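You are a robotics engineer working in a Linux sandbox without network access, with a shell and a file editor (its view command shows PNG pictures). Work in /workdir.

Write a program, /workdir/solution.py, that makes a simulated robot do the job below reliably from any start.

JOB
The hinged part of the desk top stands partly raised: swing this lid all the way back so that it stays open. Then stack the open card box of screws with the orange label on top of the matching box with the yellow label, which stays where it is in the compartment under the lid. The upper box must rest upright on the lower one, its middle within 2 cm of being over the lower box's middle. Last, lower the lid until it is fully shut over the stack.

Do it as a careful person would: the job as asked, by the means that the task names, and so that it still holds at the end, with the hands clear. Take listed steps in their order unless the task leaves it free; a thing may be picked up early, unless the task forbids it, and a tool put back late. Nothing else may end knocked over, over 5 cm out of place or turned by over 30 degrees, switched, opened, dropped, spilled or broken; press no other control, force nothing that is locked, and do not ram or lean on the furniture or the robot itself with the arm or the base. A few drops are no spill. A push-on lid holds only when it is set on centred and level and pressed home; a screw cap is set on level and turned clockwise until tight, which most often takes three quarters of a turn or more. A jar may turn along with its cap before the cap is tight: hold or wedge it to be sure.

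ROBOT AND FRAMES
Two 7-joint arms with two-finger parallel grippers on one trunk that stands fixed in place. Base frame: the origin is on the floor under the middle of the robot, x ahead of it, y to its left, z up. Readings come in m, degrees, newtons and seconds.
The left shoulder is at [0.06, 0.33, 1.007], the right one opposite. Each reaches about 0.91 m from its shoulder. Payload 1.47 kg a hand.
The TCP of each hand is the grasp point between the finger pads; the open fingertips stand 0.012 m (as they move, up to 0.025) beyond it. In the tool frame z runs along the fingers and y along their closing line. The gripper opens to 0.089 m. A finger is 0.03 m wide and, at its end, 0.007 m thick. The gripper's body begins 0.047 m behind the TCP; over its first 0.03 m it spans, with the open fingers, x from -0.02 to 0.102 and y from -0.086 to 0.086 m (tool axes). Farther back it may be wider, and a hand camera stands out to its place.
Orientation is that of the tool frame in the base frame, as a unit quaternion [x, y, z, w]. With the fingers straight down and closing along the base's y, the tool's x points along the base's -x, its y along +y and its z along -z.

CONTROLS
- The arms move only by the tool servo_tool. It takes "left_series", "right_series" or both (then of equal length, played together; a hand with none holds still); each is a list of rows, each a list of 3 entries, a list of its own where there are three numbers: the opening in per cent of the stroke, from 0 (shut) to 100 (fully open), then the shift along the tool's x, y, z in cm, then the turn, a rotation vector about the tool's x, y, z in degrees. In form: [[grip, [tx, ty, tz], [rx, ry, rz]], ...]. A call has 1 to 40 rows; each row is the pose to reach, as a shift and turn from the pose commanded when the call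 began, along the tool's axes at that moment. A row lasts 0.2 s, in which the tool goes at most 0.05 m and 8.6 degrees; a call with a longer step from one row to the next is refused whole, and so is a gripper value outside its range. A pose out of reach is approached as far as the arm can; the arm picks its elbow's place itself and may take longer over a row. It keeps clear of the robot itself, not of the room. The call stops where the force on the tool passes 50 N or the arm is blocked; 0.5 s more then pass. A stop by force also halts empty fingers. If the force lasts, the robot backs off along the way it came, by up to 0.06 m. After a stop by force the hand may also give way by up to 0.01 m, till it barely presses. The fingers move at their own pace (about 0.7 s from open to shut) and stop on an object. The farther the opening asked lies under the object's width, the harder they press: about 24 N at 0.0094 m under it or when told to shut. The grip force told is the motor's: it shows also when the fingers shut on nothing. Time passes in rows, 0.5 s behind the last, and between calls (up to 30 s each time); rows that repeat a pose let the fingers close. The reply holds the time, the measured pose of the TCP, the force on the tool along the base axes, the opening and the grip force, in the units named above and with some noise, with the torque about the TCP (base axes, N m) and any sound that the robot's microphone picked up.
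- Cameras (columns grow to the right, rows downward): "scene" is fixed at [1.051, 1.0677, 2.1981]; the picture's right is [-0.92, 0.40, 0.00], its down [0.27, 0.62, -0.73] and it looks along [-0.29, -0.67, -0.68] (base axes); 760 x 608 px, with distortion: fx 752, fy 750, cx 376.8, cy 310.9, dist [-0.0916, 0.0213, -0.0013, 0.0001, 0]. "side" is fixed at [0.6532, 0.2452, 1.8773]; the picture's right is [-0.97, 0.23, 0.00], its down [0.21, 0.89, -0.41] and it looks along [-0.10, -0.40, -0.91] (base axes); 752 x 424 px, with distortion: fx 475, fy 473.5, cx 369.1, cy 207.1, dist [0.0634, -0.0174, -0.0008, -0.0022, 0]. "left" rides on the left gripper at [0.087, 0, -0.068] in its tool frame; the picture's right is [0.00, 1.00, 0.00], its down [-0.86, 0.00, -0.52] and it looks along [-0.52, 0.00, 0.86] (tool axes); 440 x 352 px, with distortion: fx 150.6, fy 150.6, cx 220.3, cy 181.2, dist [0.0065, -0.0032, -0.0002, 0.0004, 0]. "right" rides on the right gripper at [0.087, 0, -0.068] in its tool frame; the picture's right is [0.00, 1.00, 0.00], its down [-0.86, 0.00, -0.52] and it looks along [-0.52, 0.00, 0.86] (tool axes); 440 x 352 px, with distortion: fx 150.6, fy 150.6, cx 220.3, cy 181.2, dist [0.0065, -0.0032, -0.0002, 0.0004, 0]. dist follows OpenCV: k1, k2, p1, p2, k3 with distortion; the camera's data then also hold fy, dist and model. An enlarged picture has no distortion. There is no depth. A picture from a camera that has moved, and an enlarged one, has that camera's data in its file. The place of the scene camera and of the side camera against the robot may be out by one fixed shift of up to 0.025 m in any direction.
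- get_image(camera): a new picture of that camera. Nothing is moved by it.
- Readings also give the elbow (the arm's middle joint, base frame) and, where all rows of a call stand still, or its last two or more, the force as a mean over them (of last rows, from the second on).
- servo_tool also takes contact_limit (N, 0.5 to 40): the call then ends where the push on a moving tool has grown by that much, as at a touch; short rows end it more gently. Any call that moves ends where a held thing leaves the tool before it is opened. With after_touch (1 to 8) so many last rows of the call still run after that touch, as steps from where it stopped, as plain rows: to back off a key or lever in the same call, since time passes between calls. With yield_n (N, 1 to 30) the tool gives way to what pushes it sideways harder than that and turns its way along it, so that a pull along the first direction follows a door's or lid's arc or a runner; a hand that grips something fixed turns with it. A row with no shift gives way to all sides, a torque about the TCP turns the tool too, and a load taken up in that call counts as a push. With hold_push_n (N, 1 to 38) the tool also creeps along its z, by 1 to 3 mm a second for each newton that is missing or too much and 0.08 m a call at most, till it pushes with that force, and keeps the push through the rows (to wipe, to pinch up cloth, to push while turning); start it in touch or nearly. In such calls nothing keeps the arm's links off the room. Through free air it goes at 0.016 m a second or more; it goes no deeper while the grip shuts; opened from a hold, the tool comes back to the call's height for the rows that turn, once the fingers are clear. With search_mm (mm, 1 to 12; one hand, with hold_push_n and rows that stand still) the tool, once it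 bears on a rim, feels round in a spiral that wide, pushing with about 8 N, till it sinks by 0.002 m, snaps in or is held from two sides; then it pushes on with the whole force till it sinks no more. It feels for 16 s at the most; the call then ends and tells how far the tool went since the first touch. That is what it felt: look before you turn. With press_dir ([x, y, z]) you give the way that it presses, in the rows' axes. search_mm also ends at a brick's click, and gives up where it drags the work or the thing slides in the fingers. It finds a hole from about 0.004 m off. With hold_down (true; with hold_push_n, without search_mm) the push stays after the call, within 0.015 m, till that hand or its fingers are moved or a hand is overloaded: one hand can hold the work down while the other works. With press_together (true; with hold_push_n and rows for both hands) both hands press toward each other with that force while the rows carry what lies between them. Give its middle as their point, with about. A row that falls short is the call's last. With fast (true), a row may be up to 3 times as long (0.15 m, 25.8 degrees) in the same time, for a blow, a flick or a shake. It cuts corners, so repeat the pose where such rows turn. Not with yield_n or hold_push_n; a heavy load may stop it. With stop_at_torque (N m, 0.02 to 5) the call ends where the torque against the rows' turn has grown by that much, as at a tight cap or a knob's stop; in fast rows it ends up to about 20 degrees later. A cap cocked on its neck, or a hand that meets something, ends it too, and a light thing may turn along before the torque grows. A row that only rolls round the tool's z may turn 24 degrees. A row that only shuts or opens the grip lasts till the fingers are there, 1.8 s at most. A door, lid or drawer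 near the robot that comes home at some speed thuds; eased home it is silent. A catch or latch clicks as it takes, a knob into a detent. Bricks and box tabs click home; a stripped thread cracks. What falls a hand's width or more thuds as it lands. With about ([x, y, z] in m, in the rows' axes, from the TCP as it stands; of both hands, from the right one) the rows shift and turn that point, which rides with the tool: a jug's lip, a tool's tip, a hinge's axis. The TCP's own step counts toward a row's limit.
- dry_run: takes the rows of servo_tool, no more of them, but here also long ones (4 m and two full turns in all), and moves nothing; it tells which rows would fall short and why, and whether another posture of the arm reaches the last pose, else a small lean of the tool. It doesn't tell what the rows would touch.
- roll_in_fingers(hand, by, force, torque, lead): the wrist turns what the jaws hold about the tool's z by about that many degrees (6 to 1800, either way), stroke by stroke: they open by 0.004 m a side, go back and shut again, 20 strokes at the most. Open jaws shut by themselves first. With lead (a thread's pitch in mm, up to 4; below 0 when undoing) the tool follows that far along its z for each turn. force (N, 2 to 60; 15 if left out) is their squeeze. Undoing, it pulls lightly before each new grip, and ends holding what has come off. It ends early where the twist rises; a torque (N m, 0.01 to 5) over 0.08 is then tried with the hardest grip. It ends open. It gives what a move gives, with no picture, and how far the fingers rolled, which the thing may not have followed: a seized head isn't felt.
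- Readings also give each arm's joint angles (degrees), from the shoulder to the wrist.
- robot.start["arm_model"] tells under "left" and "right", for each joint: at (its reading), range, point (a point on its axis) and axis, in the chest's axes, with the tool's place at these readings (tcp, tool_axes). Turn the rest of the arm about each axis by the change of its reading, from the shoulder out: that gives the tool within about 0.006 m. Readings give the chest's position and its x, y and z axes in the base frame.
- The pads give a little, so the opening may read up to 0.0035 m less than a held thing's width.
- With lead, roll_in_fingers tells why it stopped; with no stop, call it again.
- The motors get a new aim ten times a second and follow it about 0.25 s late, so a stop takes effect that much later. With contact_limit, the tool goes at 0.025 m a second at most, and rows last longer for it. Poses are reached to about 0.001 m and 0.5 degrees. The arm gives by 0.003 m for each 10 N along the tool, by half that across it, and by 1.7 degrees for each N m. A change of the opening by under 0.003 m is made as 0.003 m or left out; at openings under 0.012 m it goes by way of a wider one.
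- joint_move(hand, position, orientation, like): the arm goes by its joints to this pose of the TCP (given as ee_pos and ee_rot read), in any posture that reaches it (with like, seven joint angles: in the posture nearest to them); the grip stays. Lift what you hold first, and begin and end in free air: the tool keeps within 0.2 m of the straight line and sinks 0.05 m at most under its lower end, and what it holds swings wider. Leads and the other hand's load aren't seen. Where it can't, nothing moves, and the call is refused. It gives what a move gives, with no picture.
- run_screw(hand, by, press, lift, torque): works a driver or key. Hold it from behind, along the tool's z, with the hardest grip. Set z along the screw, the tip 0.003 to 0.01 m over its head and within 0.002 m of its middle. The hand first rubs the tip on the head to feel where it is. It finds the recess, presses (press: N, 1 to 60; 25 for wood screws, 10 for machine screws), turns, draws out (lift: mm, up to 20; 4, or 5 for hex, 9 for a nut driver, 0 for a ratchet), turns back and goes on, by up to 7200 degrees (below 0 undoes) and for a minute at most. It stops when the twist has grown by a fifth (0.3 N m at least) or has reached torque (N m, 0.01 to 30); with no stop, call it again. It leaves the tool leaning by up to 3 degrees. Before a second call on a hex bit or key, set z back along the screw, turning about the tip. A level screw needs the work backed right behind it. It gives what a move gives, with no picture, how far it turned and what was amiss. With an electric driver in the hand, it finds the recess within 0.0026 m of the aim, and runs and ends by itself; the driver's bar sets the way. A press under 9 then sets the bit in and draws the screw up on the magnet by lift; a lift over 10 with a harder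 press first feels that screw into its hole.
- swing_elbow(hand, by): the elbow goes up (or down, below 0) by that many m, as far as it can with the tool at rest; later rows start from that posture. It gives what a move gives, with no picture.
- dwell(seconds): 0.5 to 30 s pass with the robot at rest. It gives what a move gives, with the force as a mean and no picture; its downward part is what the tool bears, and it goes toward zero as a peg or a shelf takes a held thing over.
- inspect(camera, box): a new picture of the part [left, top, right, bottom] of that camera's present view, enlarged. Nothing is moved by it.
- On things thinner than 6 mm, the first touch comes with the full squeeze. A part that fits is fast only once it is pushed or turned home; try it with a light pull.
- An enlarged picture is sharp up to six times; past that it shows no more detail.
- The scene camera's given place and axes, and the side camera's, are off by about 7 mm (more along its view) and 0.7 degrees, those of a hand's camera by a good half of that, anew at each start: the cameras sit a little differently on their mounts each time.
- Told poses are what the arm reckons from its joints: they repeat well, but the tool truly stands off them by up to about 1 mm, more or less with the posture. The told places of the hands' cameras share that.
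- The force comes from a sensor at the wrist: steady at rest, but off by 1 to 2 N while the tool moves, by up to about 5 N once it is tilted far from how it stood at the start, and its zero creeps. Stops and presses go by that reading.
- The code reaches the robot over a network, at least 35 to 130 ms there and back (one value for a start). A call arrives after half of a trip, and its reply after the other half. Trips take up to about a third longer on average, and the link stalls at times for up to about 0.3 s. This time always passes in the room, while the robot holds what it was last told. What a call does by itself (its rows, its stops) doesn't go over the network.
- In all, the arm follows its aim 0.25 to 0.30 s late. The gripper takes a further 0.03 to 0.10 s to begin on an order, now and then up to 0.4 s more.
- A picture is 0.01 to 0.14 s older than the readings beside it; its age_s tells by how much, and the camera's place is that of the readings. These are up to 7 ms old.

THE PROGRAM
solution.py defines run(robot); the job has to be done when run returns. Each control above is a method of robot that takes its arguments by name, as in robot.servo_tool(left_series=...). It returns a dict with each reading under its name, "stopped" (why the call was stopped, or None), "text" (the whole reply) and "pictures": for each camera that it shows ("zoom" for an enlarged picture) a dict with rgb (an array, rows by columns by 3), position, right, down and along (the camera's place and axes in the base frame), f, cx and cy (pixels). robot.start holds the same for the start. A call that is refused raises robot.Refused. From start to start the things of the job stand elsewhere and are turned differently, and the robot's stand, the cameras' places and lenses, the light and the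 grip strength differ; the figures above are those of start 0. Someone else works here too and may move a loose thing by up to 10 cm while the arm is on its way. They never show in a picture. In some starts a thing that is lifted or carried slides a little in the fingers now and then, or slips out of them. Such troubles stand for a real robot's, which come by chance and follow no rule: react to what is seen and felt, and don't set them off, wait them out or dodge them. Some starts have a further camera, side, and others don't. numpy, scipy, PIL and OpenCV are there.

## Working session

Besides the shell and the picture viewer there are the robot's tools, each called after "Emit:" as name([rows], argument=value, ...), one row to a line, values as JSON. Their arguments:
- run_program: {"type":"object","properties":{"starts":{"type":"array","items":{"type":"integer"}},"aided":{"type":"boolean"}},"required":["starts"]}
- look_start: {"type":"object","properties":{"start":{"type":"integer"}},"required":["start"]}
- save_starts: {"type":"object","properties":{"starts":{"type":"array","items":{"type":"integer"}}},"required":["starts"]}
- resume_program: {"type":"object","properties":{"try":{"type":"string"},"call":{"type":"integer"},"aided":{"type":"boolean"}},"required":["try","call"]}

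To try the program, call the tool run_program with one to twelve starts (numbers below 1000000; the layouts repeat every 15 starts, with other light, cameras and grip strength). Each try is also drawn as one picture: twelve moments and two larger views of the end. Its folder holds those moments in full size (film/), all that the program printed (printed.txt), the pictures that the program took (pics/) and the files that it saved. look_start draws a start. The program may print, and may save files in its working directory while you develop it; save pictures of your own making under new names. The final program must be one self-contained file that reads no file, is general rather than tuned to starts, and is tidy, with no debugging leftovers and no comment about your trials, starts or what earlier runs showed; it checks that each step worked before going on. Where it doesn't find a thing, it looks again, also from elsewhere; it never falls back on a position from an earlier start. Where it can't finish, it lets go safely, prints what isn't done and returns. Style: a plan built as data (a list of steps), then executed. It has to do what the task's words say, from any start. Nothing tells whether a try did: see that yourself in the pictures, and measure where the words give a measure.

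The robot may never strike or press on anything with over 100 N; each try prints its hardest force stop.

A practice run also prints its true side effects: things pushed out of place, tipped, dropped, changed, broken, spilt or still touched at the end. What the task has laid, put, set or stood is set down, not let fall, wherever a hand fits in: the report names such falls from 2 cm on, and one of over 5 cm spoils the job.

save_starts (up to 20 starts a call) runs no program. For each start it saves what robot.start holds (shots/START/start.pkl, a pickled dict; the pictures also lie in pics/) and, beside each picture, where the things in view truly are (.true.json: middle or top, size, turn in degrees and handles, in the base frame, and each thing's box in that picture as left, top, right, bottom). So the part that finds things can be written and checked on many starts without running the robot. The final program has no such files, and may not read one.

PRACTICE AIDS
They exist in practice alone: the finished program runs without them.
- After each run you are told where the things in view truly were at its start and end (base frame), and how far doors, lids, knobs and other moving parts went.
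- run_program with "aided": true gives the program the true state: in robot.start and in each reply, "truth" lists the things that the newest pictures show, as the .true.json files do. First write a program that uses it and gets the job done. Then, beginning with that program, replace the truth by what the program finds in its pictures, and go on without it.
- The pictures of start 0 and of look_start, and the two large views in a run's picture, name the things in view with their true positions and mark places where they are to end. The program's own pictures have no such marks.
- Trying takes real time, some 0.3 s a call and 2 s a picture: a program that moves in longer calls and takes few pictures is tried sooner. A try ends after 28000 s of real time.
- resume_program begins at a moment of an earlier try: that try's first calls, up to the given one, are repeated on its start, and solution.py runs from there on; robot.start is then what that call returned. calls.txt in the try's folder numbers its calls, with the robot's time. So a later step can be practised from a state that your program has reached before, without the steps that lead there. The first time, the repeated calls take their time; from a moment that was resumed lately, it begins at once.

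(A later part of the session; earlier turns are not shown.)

View /tmp/m0.png

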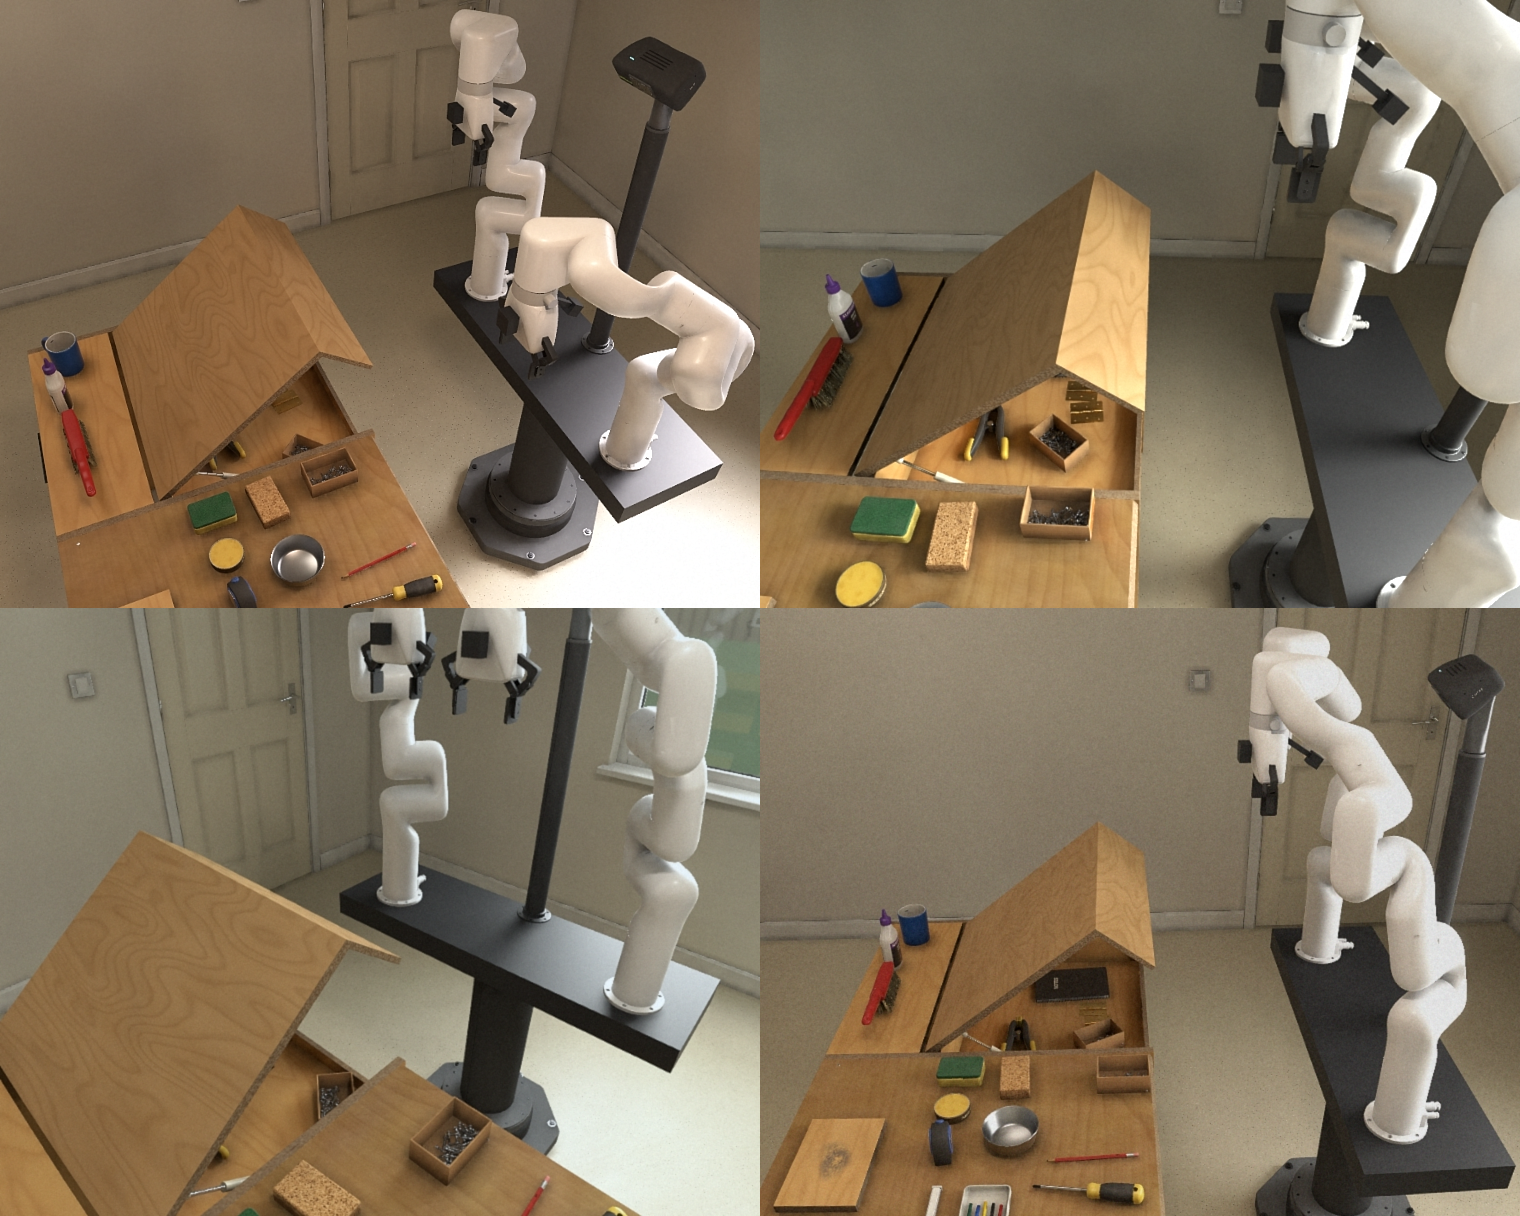

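View /tmp/m1.png

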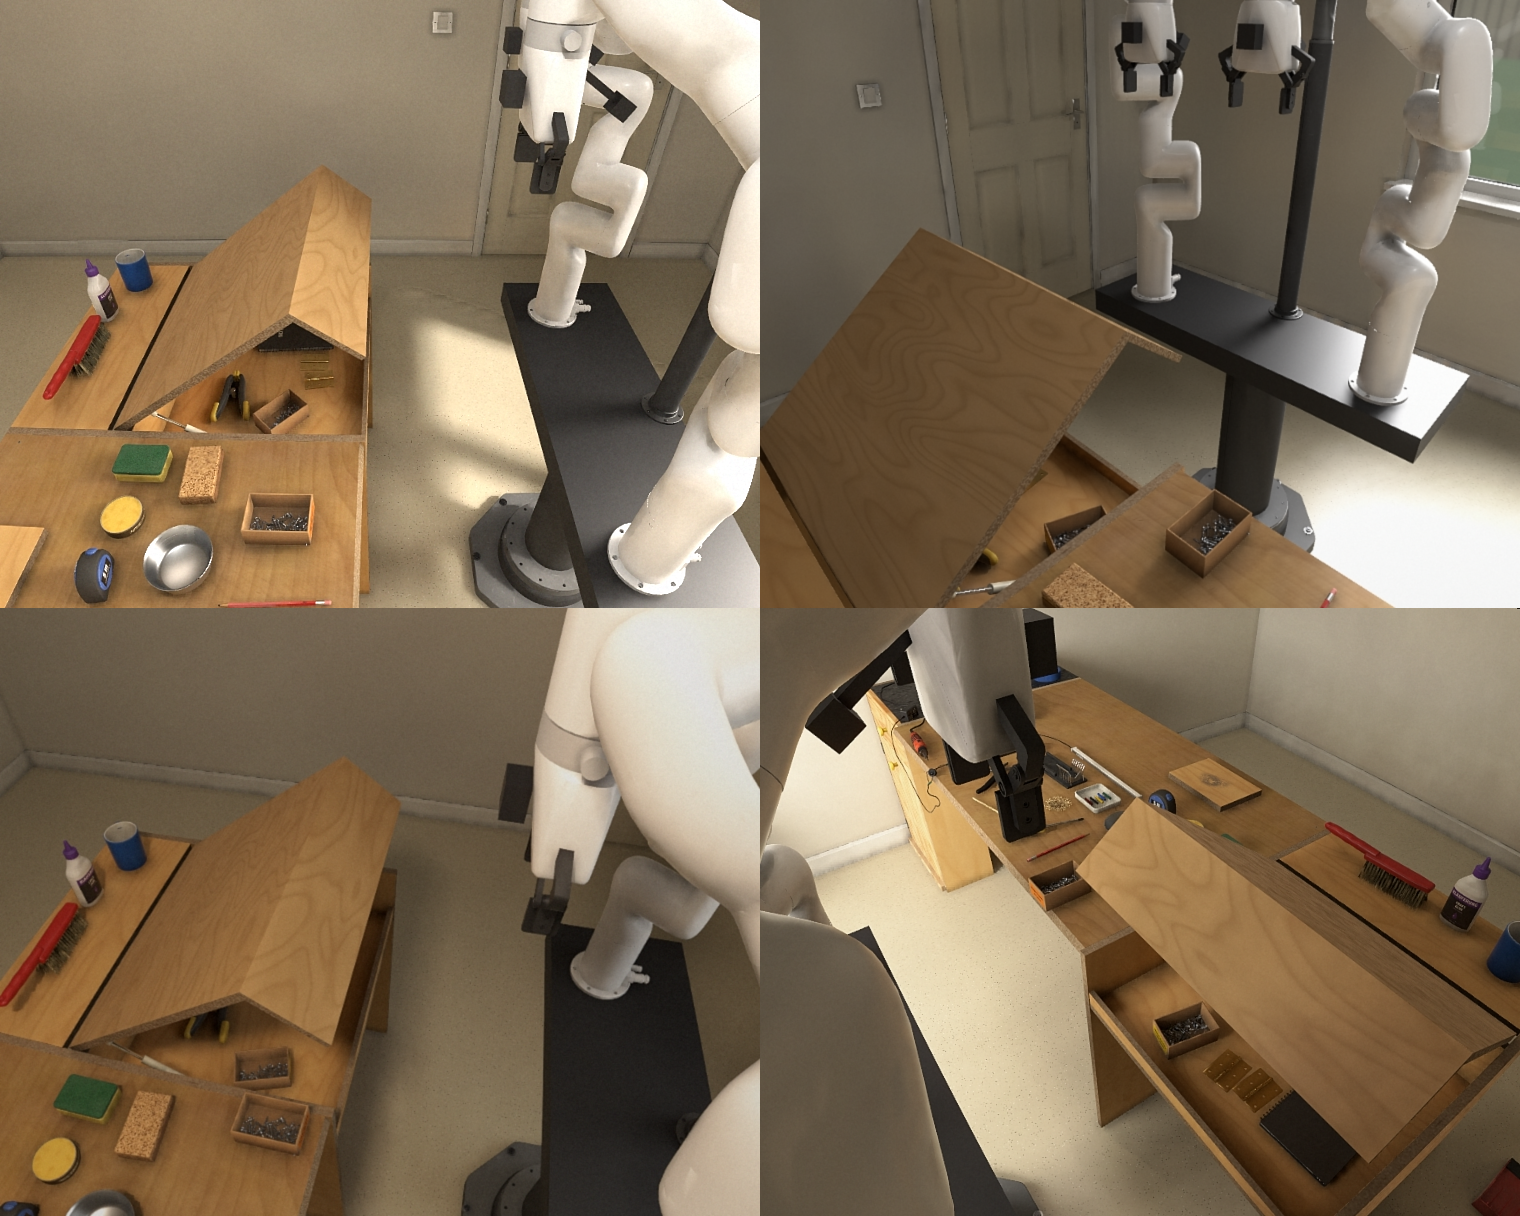

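View /tmp/m2.png

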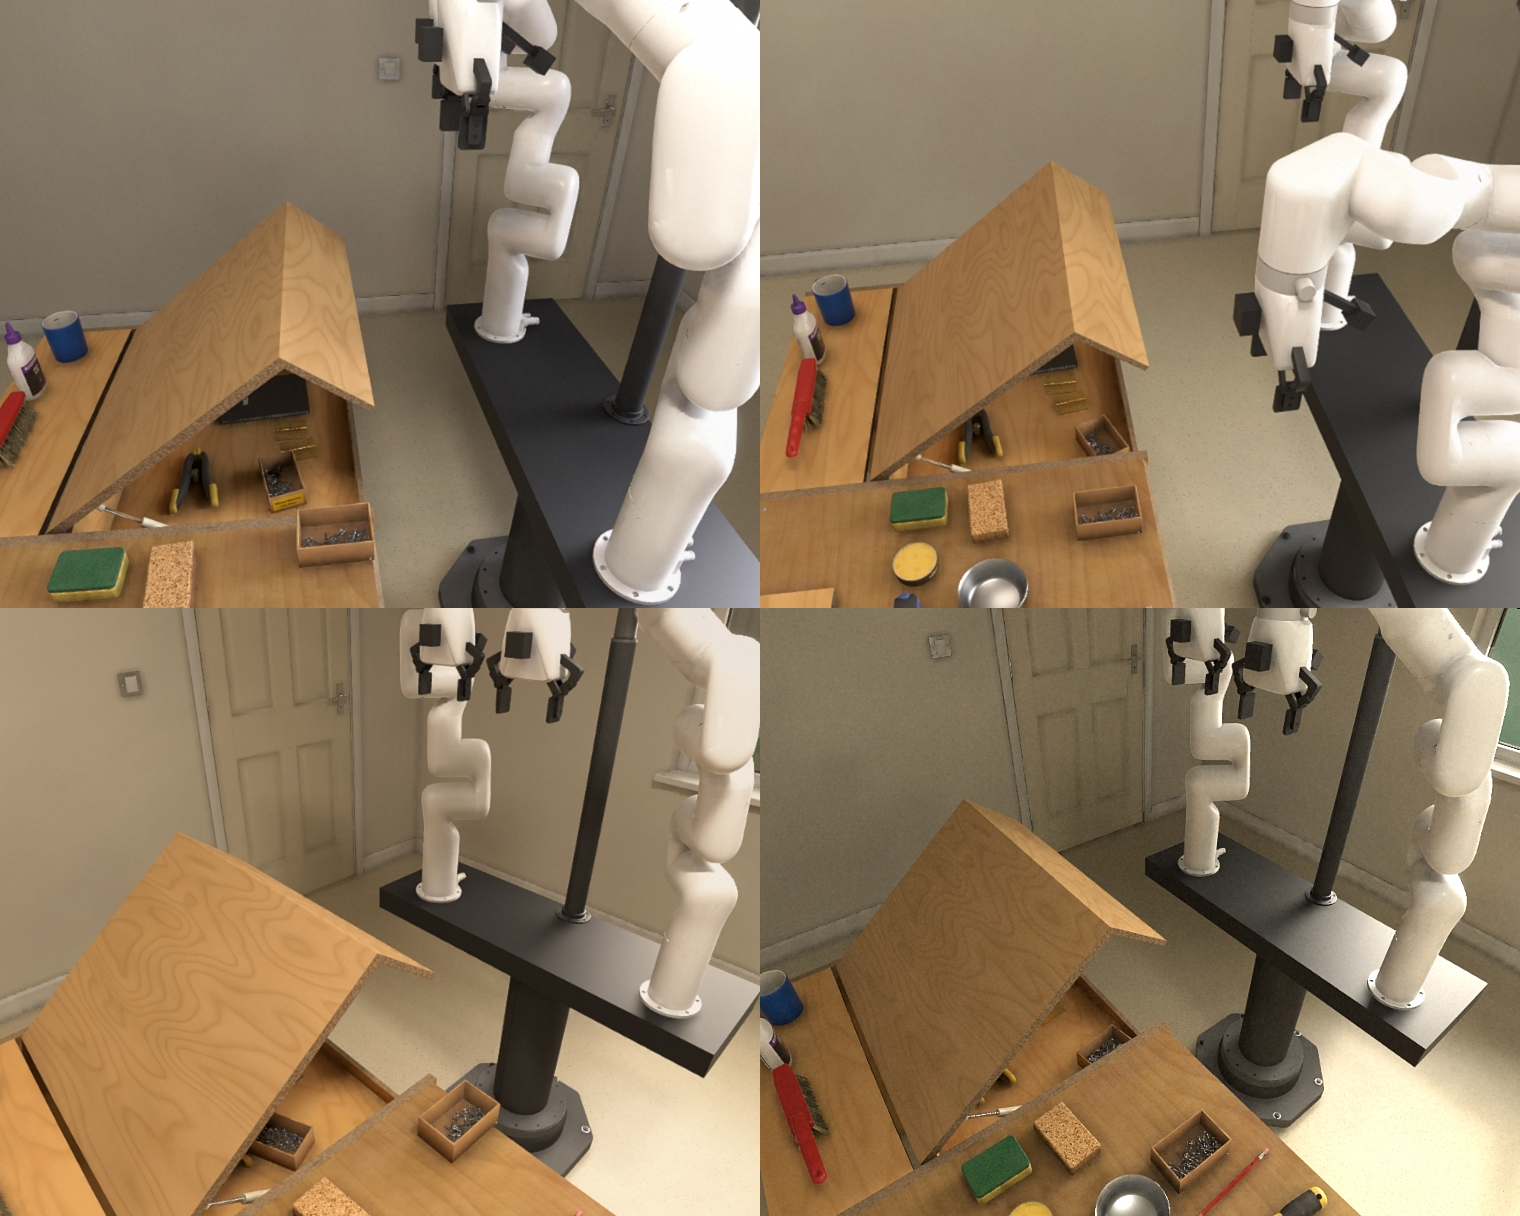

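View /tmp/m3.png

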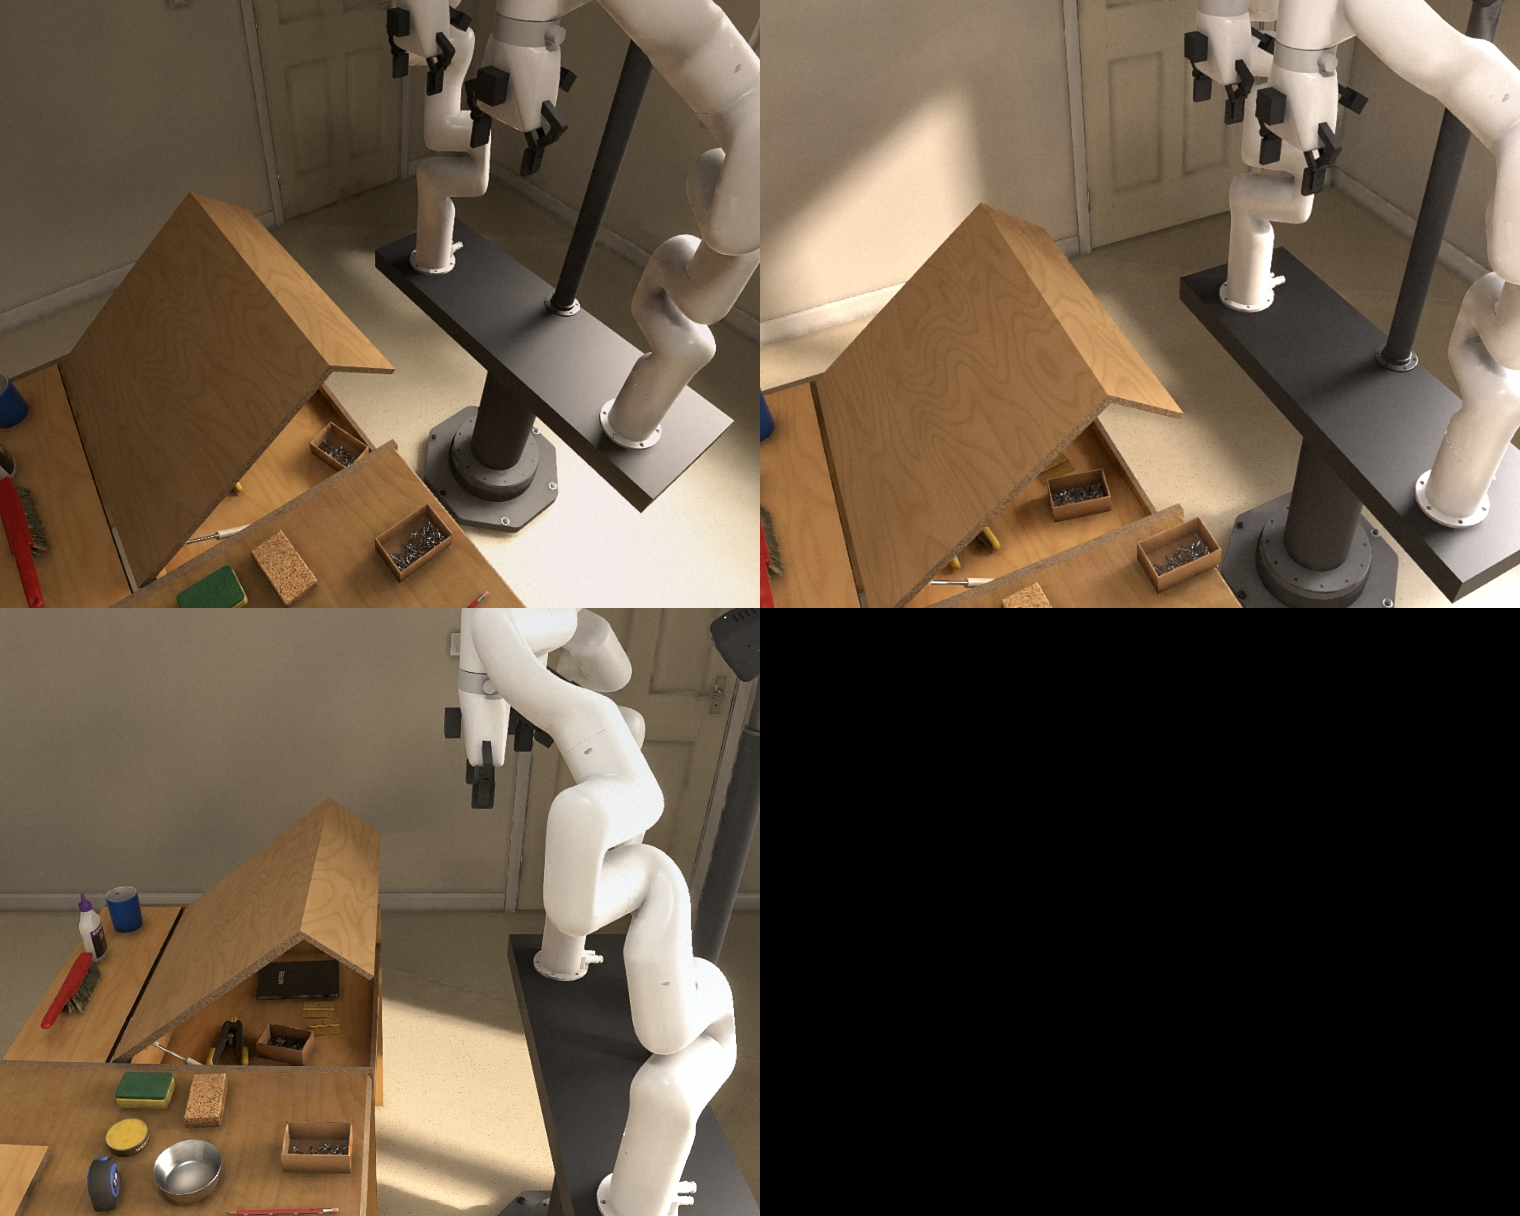

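```bash
mkdir -p /workdir/dev && cd /workdir && cat > dev/base.py <<'E'
import numpy as np, cv2, time
from scipy.spatial.transform import Rotation as Rot, Slerp

def unit(v):
    v=np.asarray(v,float); return v/np.linalg.norm(v)
def tool_frame(yaw, pitch, flip=True):
    """z leans by pitch (deg) from straight down toward heading yaw; flip: camera on the far/top side"""
    a,p=np.radians([yaw,pitch])
    h=np.array([np.cos(a),np.sin(a),0]); up=np.array([0,0,1.])
    z=h*np.sin(p)-up*np.cos(p)
    x=h*np.cos(p)+up*np.sin(p)
    if not flip: x=-x
    return np.column_stack([x,np.cross(z,x),z])

class Arm:
    def __init__(s, start, hand):
        m=start['arm_model'][hand]
        s.at=np.radians(m['at']); s.lim=np.radians(m['range'])
        C=np.array(start['chest axes']).T; o=np.array(start['chest position'])
        s.pt=np.array(m['point'])@C.T+o
        s.ax=np.array(m['axis'])@C.T; s.ax/=np.linalg.norm(s.ax,axis=1)[:,None]
        s.tcp=C@np.array(m['tcp'])+o
        s.R0=Rot.from_matrix(C@np.array(m['tool_axes']).T).as_matrix()
        s.K=[np.array([[0,-a[2],a[1]],[a[2],0,-a[0]],[-a[1],a[0],0]]) for a in s.ax]
        s.K2=[k@k for k in s.K]
    def fk(s,q):
        R=np.eye(3); t=np.zeros(3); P=np.empty((7,3)); A=np.empty((7,3))
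        d=q-s.at; sn=np.sin(d); cs=1-np.cos(d)
        for i in range(7):
            P[i]=R@s.pt[i]+t; A[i]=R@s.ax[i]
            R=R@(np.eye(3)+sn[i]*s.K[i]+cs[i]*s.K2[i]); t=P[i]-R@s.pt[i]
        return R@s.tcp+t, R@s.R0, P, A
    def ik(s,p,R,q0,iters=100):
        q=np.array(q0,float)
        for _ in range(iters):
            t,Rc,P,A=s.fk(q)
            e=np.r_[p-t,0.3*cv2.Rodrigues(R@Rc.T)[0].ravel()]
            if np.linalg.norm(e)<3e-4: return q,True
            J=np.vstack([np.cross(A,t-P).T,0.3*A.T])
            dq=J.T@np.linalg.solve(J@J.T+2e-4*np.eye(6),e)
            q=np.clip(q+dq*min(1,0.3/np.abs(dq).max()),s.lim[:,0]+.03,s.lim[:,1]-.03)
        return q,False

class Bot:
    def __init__(s,robot):
        s.r=robot; s.st=dict(robot.start); s.grip={h:min(100,s.st[h+'_gripper_width']/0.0888*100) for h in('left','right')}
    def upd(s,rep):
        s.st.update({k:v for k,v in rep.items()}); return rep
    def pose(s,h):
        return np.array(s.st[h+'_ee_pos']),Rot.from_quat(s.st[h+'_ee_rot']).as_matrix()
    def q(s,h): return np.array(s.st[h+'_joint angles'])
    def follow(s,h,poses,grip=None,step=0.04,turn=7.5,**kw):
        if grip is not None: s.grip[h]=grip
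        p,R=s.pose(h); dense=[]
        for p1,R1 in poses:
            p1=np.asarray(p1,float)
            rv=Rot.from_matrix(R.T@R1).as_rotvec()
            n=max(1,int(np.ceil(max(np.linalg.norm(p1-p)/step,np.degrees(np.linalg.norm(rv))/turn))))
            dense+=[(p+(p1-p)*k/n,R@Rot.from_rotvec(rv*k/n).as_matrix()) for k in range(1,n+1)]
            p,R=p1,R1
        while dense:
            part,dense=dense[:38],dense[38:]
            p,R=s.pose(h)
            rows=[[float(s.grip[h]),(100*R.T@(a-p)).tolist(),np.degrees(Rot.from_matrix(R.T@B).as_rotvec()).tolist()] for a,B in part]
            rep=s.upd(s.r.servo_tool(**{h+'_series':rows},**kw))
            if rep['stopped']: break
        return rep
    def jm(s,h,p,R,like=None):
        kw={} if like is None else {'like':[float(x) for x in like]}
        return s.upd(s.r.joint_move(hand=h,position=[float(x) for x in p],orientation=Rot.from_matrix(R).as_quat().tolist(),**kw))
    def pic(s,cam):
        return s.upd(s.r.get_image(camera=cam))['pictures'][cam]
    def zoom(s,cam,box):
        return s.upd(s.r.inspect(camera=cam,box=[int(b) for b in box]))['pictures']['zoom']

def project(cam,P):
    P=np.asarray(P,float)-cam['position']
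    z=P@np.asarray(cam['along']); x=P@np.asarray(cam['right'])/z; y=P@np.asarray(cam['down'])/z
    if cam.get('dist') is not None:
        k1,k2,p1,p2,k3=cam['dist']; r=x*x+y*y; g=1+r*(k1+r*(k2+r*k3))
        x,y=x*g+2*p1*x*y+p2*(r+2*x*x),y*g+p1*(r+2*y*y)+2*p2*x*y
    return np.stack([cam['cx']+cam['f']*x,cam['cy']+cam.get('fy',cam['f'])*y],-1)
def ray(cam,uv):
    K=np.array([[cam['f'],0,cam['cx']],[0,cam.get('fy',cam['f']),cam['cy']],[0,0,1.]])
    d=np.array(cam.get('dist',np.zeros(5)),float)
    x,y=cv2.undistortPoints(np.array([[uv]],float),K,d).ravel()
    return unit(np.asarray(cam['along'])+x*np.asarray(cam['right'])+y*np.asarray(cam['down']))
E
cat > dev/e1.py <<'E'
def run(robot):
    b=Bot(robot)
    r=robot.inspect(camera='right',box=[110,130,330,306]); print(r['text']); z=r['pictures']['zoom']; print({k:(v if k!='rgb' else v.shape) for k,v in z.items()}, list(r))
    r=robot.inspect(camera='right',box=[0,0,440,352]); z=r['pictures']['zoom']; print({k:(v if k!='rgb' else v.shape) for k,v in z.items()})
    r=robot.inspect(camera='right',box=[200,160,310,230]); z=r['pictures']['zoom']; print({k:(v if k!='rgb' else v.shape) for k,v in z.items()})
    # left hand: flip and look at lid from the left side
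    p,R=b.pose('left')
    r=b.jm('left',[0.62,0.30,1.05],tool_frame(-50,80),like=[40,0,-20,80,0,30,0]); print(r['text'])
    b.pic('left'); b.zoom('left',[60,0,380,256]); b.pic('scene')
    r=b.follow('left',[([0.70,0.22,0.98],tool_frame(-70,85))]); print(r['text'], list(r['pictures']))
    b.zoom('left',[0,0,440,352])
    r=b.follow('left',[([0.65,0.18,0.95],tool_frame(0,31))]); print(r['text'])
    b.zoom('left',[0,0,440,352]); b.zoom('left',[110,70,330,246])
    r=b.follow('right',[([0.35,-0.3,1.2],tool_frame(0,10,False))]); print(r['text'])
    r=b.jm('right',[0.40,-0.3,1.0],tool_frame(0,90),like=[0,-30,0,50,0,-10,0]); print(r['text'])
    b.zoom('right',[0,0,440,352]); b.pic('scene'); b.pic('side')
    r=b.follow('right',[([0.40,-0.3,0.85],tool_frame(0,90))]); print(r['text'])
    b.zoom('right',[0,0,440,352]); b.pic('scene')
    print(r.get('truth'))
E
cat dev/base.py dev/e1.py > solution.py
cat > /tmp/t.py <<'E'
import sys; sys.path.insert(0,'/workdir/dev')
from base import *
import pickle
s=pickle.load(open('/workdir/shots/0/start.pkl','rb'))
np.set_printoptions(precision=3,suppress=True,linewidth=150)
for h in ('left','right'):
    a=Arm(s,h)
    t,R,P,A=a.fk(np.zeros(7)); print(h,t,R,P,A,sep='\n')
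L=Arm(s,'left'); Rr=Arm(s,'right')
for a,p,R,q in [(L,[0.62,0.30,1.05],tool_frame(-50,80),[40,0,-20,80,0,30,0]),(L,[0.70,0.22,0.98],tool_frame(-70,85),[40,0,-20,80,0,30,0]),(L,[0.65,0.18,0.95],tool_frame(0,31),[40,0,-20,80,0,30,0]),(Rr,[0.40,-0.3,1.0],tool_frame(0,90),[0,-30,0,50,0,-10,0]),(Rr,[0.40,-0.3,.85],tool_frame(0,90),[0,-30,0,50,0,-10,0])]:
    q,ok=a.ik(np.array(p),R,np.radians(q)); print(ok,np.degrees(q))
E
python3 /tmp/t.py
```

```text
left
[-0.041  0.33   1.889]
[[-1. -0. -0.]
 [ 0. -1. -0.]
 [-0. -0.  1.]]
[[ 0.06   0.33   1.007]
 [ 0.06   0.33   1.007]
 [ 0.06   0.33   1.3  ]
 [ 0.113  0.33   1.3  ]
 [ 0.035  0.33   1.643]
 [ 0.035  0.33   1.643]
 [-0.041  0.33   1.74 ]]
[[ 0.  0. -1.]
 [ 0.  1.  0.]
 [-0. -0. -1.]
 [ 0.  1.  0.]
 [ 0.  0. -1.]
 [ 0.  1. -0.]
 [ 0.  0. -1.]]
right
[-0.041 -0.33   1.889]
[[-1. -0. -0.]
 [ 0. -1. -0.]
 [-0. -0.  1.]]
[[ 0.06  -0.33   1.007]
 [ 0.06  -0.33   1.007]
 [ 0.06  -0.33   1.3  ]
 [ 0.112 -0.33   1.3  ]
 [ 0.035 -0.33   1.643]
 [ 0.035 -0.33   1.643]
 [-0.041 -0.33   1.74 ]]
[[ 0.  0.  1.]
 [ 0.  1.  0.]
 [-0.  0.  1.]
 [ 0.  1.  0.]
 [-0. -0.  1.]
 [ 0.  1.  0.]
 [-0. -0.  1.]]
True [  86.213  -62.176  -81.687  132.018   36.68    12.658 -102.864]
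True [  27.218   45.537  -51.288   99.421  116.117  103.993 -126.581]
True [ 33.113  11.5   -18.502 118.575 -12.622  21.029  26.542]
False [173.281  73.003 173.281 179.281 173.281  22.775 168.815]
False [173.281 -13.17  173.281 179.281 173.281 108.307 173.281]
```

```bash
cd /workdir && cat > dev/e1.py <<'E'
def run(robot):
    b=Bot(robot)
    r=robot.inspect(camera='right',box=[110,130,330,306]); print(r['text']); z=r['pictures']['zoom']; print({k:(v if k!='rgb' else v.shape) for k,v in z.items()}, list(r))
    r=robot.inspect(camera='right',box=[0,0,440,352]); z=r['pictures']['zoom']; print({k:(v if k!='rgb' else v.shape) for k,v in z.items()})
    r=robot.inspect(camera='right',box=[200,160,310,230]); z=r['pictures']['zoom']; print({k:(v if k!='rgb' else v.shape) for k,v in z.items()})
    r=b.jm('left',[0.55,0.25,1.05],tool_frame(0,31),like=[33,10,-18,118,-12,21,26]); print(r['text'])
    b.zoom('left',[0,0,440,352]); b.pic('scene')
    r=b.follow('left',[([0.70,0.25,1.0],tool_frame(-60,80))]); print(r['text'], list(r['pictures']))
    b.zoom('left',[0,0,440,352]); b.pic('scene')
    r=b.follow('left',[([0.70,0.15,0.95],tool_frame(0,31))]); print(r['text'])
    b.zoom('left',[0,0,440,352]); b.zoom('left',[110,70,330,246])
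    r=b.follow('left',[([0.45,0.15,1.0],tool_frame(-30,45)),([0.42,0.0,0.92],tool_frame(-50,85))]); print(r['text'])
    b.zoom('left',[0,0,440,352]); b.pic('scene'); b.pic('side')
    print(r.get('truth'))
E
cat dev/base.py dev/e1.py > solution.py
```

```text
(no output)
```

Emit:
run_program(starts=[0], aided=true)

```text
start 0: the program ran to its end; ended at 14 s after 16 calls; force stops 0; side effects: none; picture: runs/002_start0/film.png
truly, at the start (base frame, m): hinged desk lid middle [0.863, -0.28, 0.916], turned to 38.0 degrees (shut 0.0, open 80.0); box of hinge screws middle [0.737, 0.116, 0.772], turned -90.0 degrees; box of wood screws middle [0.732, -0.054, 0.622], turned 40.0 degrees
truly, at the end (base frame, m): hinged desk lid middle [0.863, -0.28, 0.916], turned to 38.0 degrees (shut 0.0, open 80.0); box of hinge screws middle [0.737, 0.116, 0.772], turned -90.0 degrees; box of wood screws middle [0.732, -0.054, 0.622], turned 40.0 degrees
truly, parts that move: hinged desk lid turns from 0 (shut) to 80 (open) degrees: 38 at the start, 38 to 38 on the way, 38 at the end; lid stay rod slides from -5 (shut) to 160 (open) mm: 45 at the start, 45 to 45 on the way, 45 at the end; lid stay tube turns from -5 (shut) to 60 (open) degrees: 14.4 at the start, 14.4 to 14.4 on the way, 14.4 at the end
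ht_wrist_force: [0.5, 0.0, 0.7]
right_wrist_torque: [0.0, 0.07, 0.0]
right_gripper_width: 0.0888
right_gripper_force: 0.1
right_joint angles: [53.3, -23.5, -9.5, 74.9, -4.9, 128.4, -138.4]
right_elbow: [0.026, -0.391, 1.296]
left joints allow a turn about the tool's z of: [50.0, -300.0]
chest position: [0.0, 0.0, 1.007]
chest axes: [[1.0, 0.0, 0.0], [0.0, 1.0, 0.0], [0.0, 0.0, 1.0]] []
time: 10.3
left_ee_pos: [0.6998, 0.1502, 0.9503]
left_ee_rot: [0.964, 0.0, 0.266, 0.0]
left_wrist_force: [-0.9, 0.7, -0.6]
left_wrist_torque: [-0.08, -0.16, -0.05]
left_gripper_width: 0.0888
left_gripper_force: 0.1
left_joint angles: [75.2, 47.7, -72.6, 100.4, 57.1, 40.1, -15.8]
left_elbow: [0.166, 0.123, 1.193]
right_ee_pos: [0.2518, -0.1984, 1.322]
right_ee_rot: [0.0, 1.0, -0.002, -0.001]
right_wrist_force: [0.5, 0.3, 0.0]
right_wrist_torque: [-0.03, 0.07, -0.01]
right_gripper_width: 0.0888
right_gripper_force: 0.0
right_joint angles: [53.3, -23.5, -9.5, 74.8, -4.9, 128.4, -138.4]
right_elbow: [0.026, -0.391, 1.296]
left joints allow a turn about the tool's z of: [210.0, -190.0]
chest position: [0.0, 0.0001, 1.007]
chest axes: [[1.0, -0.0001, 0.0], [0.0001, 1.0, -0.0001], [0.0, 0.0001, 1.0]]
time: 13.8
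left_ee_pos: [0.4199, -0.0, 0.9201]
left_ee_rot: [0.669, -0.313, 0.612, 0.284]
left_wrist_force: [-2.8, -1.5, -2.3]
left_wrist_torque: [-0.23, -0.26, 0.46]
left_gripper_width: 0.0888
left_gripper_force: 0.1
left_joint angles: [135.1, 38.8, -87.8, 159.7, 174.8, 68.7, -139.7]
left_elbow: [-0.034, 0.1619, 1.2342]
right_ee_pos: [0.2518, -0.1987, 1.322]
right_ee_rot: [0.0, 1.0, -0.001, -0.001]
right_wrist_force: [0.3, -0.5, -0.1]
right_wrist_torque: [0.08, 0.03, 0.0]
right_gripper_width: 0.0888
right_gripper_force: 0.1
right_joint angles: [53.3, -23.5, -9.5, 74.9, -4.9, 128.4, -138.4]
right_elbow: [0.026, -0.391, 1.296]
left joints allow a turn about the tool's z of: [40.0, -340.0]
chest position: [0.0, 0.0, 1.007]
chest axes: [[1.0, 0.0, 0.0], [0.0, 1.0, 0.0], [0.0, 0.0, 1.0]]
[{'name': 'hinged desk lid', 'centre': [0.863, -0.28, 0.916], 'handles': [[0.59, -0.28, 0.966]], 'moves': 'turns', 'axis': [0.0, 1.0, 0.0], 'pivot': [1.103, -0.1, 0.731], 'now': 38.0, 'shut_open': [0.0, 80.0]}, {'name': 'box of hinge screws', 'centre': [0.737, 0.116, 0.772], 'size': [0.072, 0.112, 0.045], 'yaw': -90.0, 'tilt': 0, 'foot_top_z': [0.75, 0.795]}, {'name': 'box of wood screws', 'centre': [0.732, -0.054, 0.622], 'size': [0.072, 0.112, 0.045], 'yaw': 40.0, 'tilt': 0, 'foot_top_z': [0.6, 0.645]}]
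```

```bash
cd /workdir/runs/002_start0; ls . pics; cat calls.txt | cut -c1-200; grep -v -E "^(left|right|chest|time)" printed.txt | cut -c1-600; python3 -c "
import cv2,glob
for f in sorted(glob.glob('pics/*.png')): print(f,cv2.imread(f).shape)"
```

```text
.:
calls.txt
film
film.png
pics
printed.txt
solution.py

pics:
000_left.json
000_left.png
000_right.json
000_right.png
000_scene.json
000_scene.png
000_side.json
000_side.png
001_zoom.json
001_zoom.png
002_zoom.json
002_zoom.png
003_zoom.json
003_zoom.png
005_zoom.json
005_zoom.png
006_scene.json
006_scene.png
008_zoom.json
008_zoom.png
009_scene.json
009_scene.png
011_zoom.json
011_zoom.png
012_zoom.json
012_zoom.png
015_zoom.json
015_zoom.png
016_scene.json
016_scene.png
017_side.json
017_side.png
1 0.1 s inspect
2 0.1 s inspect
3 0.2 s inspect
4 4.2 s joint_move
5 4.3 s inspect
6 4.4 s get_image
7 7.3 s servo_tool
8 7.4 s inspect
9 7.5 s get_image
10 10.3 s servo_tool
11 10.4 s inspect
12 10.5 s inspect
13 13.8 s servo_tool
14 13.9 s inspect
15 14.0 s get_image
16 14.1 s get_image
2.00 times; it has an f, cx and cy of its own
{'position': array([ 0.1663, -0.1975,  1.3896]), 'right': array([-0.0015,  1.    , -0.0031]), 'down': array([0.8573, 0.0029, 0.5149]), 'along': array([ 0.5149, -0.0018, -0.8573]), 'f': 300.5, 'cx': 220.7, 'cy': 102.0, 'age_s': 0.036, 'rgb': (351, 440, 3)} ['stopped', 'text', '2.00 times; it has an f, cx and cy of its own', 'truth', 'pictures']
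{'position': array([ 0.1663, -0.1975,  1.3895]), 'right': array([-0.0016,  1.    , -0.0032]), 'down': array([0.8573, 0.003 , 0.5149]), 'along': array([ 0.5149, -0.0019, -0.8573]), 'f': 147.0, 'cx': 220.8, 'cy': 180.5, 'age_s': 0.04, 'rgb': (351, 440, 3)}
{'position': array([ 0.1663, -0.1975,  1.3895]), 'right': array([-0.0017,  1.    , -0.0032]), 'down': array([0.8573, 0.0031, 0.5149]), 'along': array([ 0.5149, -0.0018, -0.8573]), 'f': 603.2, 'cx': 81.4, 'cy': 119.9, 'age_s': 0.03, 'rgb': (351, 440, 3)}
[{'name': 'hinged desk lid', 'centre': [0.863, -0.28, 0.916], 'handles': [[0.59, -0.28, 0.966]], 'moves': 'turns', 'axis': [0.0, 1.0, 0.0], 'pivot': [1.103, -0.1, 0.731], 'now': 38.0, 'shut_open': [0.0, 80.0]}, {'name': 'box of hinge screws', 'centre': [0.737, 0.116, 0.772], 'size': [0.072, 0.112, 0.045], 'yaw': -90.0, 'tilt': 0, 'foot_top_z': [0.75, 0.795]}, {'name': 'box of wood screws', 'centre': [0.732, -0.054, 0.622], 'size': [0.072, 0.112, 0.045], 'yaw': 40.0, 'tilt': 0, 'foot_top_z': [0.6, 0.645]}]
pics/000_left.png (352, 440, 3)
pics/000_right.png (352, 440, 3)
pics/000_scene.png (608, 760, 3)
pics/000_side.png (424, 752, 3)
pics/001_zoom.png (351, 440, 3)
pics/002_zoom.png (351, 440, 3)
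pics/003_zoom.png (351, 440, 3)
pics/005_zoom.png (351, 440, 3)
pics/006_scene.png (608, 760, 3)
pics/008_zoom.png (351, 440, 3)
pics/009_scene.png (608, 760, 3)
pics/011_zoom.png (351, 440, 3)
pics/012_zoom.png (351, 440, 3)
pics/015_zoom.png (351, 440, 3)
pics/016_scene.png (608, 760, 3)
pics/017_side.png (424, 752, 3)
```

```bash
cd /workdir && cat > dev/mont.py <<'E'
import sys,cv2,numpy as np
# usage: mont.py out cols width files...
out,cols,w=sys.argv[1],int(sys.argv[2]),int(sys.argv[3])
ims=[]
for f in sys.argv[4:]:
    im=cv2.imread(f); h=int(w*0.8)
    s=min(w/im.shape[1],h/im.shape[0]); im=cv2.resize(im,None,fx=s,fy=s,interpolation=cv2.INTER_CUBIC if s>1 else cv2.INTER_AREA)
    c=np.zeros((h,w,3),np.uint8); c[:min(h,im.shape[0]),:min(w,im.shape[1])]=im[:h,:w]
    cv2.putText(c,'/'.join(f.split('/')[-3:])[-34:],(3,12),0,0.4,(255,255,0),1); ims.append(c)
while len(ims)%cols: ims.append(np.zeros_like(ims[0]))
cv2.imwrite(out,np.vstack([np.hstack(ims[i:i+cols]) for i in range(0,len(ims),cols)]))
E
cd runs/002_start0/pics; python3 /workdir/dev/mont.py /tmp/a.png 3 520 001_zoom.png 005_zoom.png 008_zoom.png 011_zoom.png 012_zoom.png 015_zoom.png 006_scene.png 009_scene.png 016_scene.png
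```

```text
(no output)
```

View /tmp/a.png

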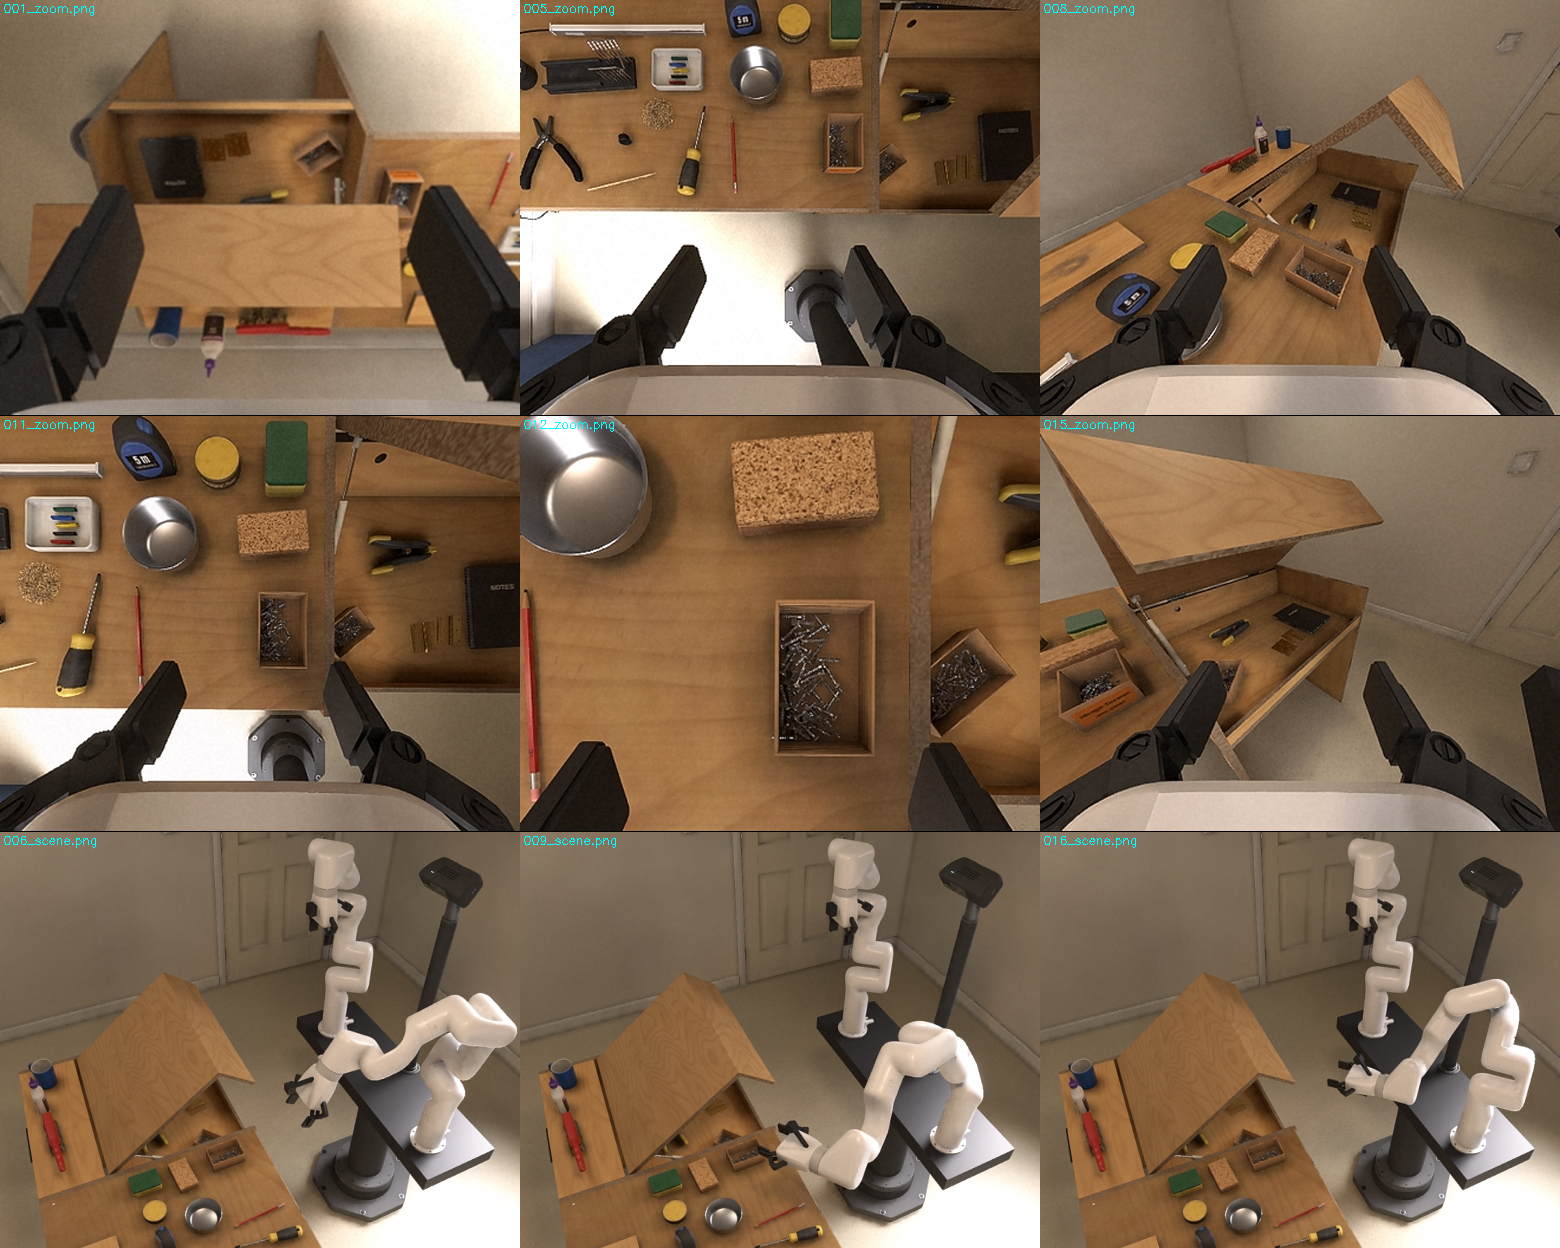

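```bash
cd /workdir && cat > dev/util.py <<'E'
import json,cv2,numpy as np,pickle,glob
from base import *
np.set_printoptions(precision=4,suppress=True,linewidth=160)
def load(f):
    f=f.replace('.png','')
    c=json.load(open(f+'.json'))
    for k in('position','right','down','along','dist'):
        if k in c: c[k]=np.array(c[k],float)
    c['rgb']=cv2.imread(f+'.png')[...,::-1].copy(); return c
def tri(obs):
    A=np.zeros((3,3)); b=np.zeros(3)
    for c,uv in obs:
        d=ray(c,uv); M=np.eye(3)-np.outer(d,d); A+=M; b+=M@c['position']
    p=np.linalg.solve(A,b); return p,[np.round(project(c,p)-uv,1).tolist() for c,uv in obs]
def grid(c,out,s=3,box=None):
    im=c['rgb'][...,::-1]; x0,y0,x1,y1=box or (0,0,im.shape[1],im.shape[0])
    im=cv2.resize(im[y0:y1,x0:x1],None,fx=s,fy=s,interpolation=cv2.INTER_CUBIC)
    cv2.imwrite(out,im); return im
def truth(i):
    th={}
    for f in glob.glob(f'/workdir/shots/{i}/pics/*.true.json'):
        for t in json.load(open(f))['things']: th[t['name']]=t
    return th
E
cat > /tmp/t.py <<'E'
import sys; sys.path.insert(0,'/workdir/dev')
from util import *
d='/workdir/runs/002_start0/pics/'
k=440/520
def P(n,x,y,ox,oy): return (load(d+n),((x-ox+.5)*k-.5,(y-oy+.5)*k-.5))
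sc=load(d+'000_scene')
print('tip left outer',tri([P('001_zoom',397,205,0,0),P('008_zoom',1462,190,1040,0),P('015_zoom',1137,567,1040,416),(sc,(372,365))]))
print('knee left',tri([P('001_zoom',401,306,0,0),P('008_zoom',1387,97,1040,0),(sc,(319,352))]))
print('tip right',tri([P('001_zoom',33,204,0,0),P('015_zoom',1383,521,1040,416),(sc,(287,224))]))
print('knee right',tri([P('008_zoom',1417,75,1040,0),P('015_zoom',1351,479,1040,416),(sc,(241,205))]))
E
python3 /tmp/t.py
```

```text
tip left outer (array([0.59  , 0.0178, 0.967 ]), [[-3.3, 4.4], [-2.6, -0.4], [2.0, -0.4], [5.7, 2.3]])
knee left (array([0.7139, 0.0182, 1.0622]), [[-3.2, 4.3], [-2.3, 1.5], [4.7, 1.7]])
tip right (array([ 0.5941, -0.5837,  0.9596]), [[-3.6, 3.0], [-1.8, 1.5], [2.6, 0.3]])
knee right (array([ 0.7163, -0.585 ,  1.0627]), [[-0.6, -0.5], [-0.8, 1.6], [1.6, -1.4]])
```

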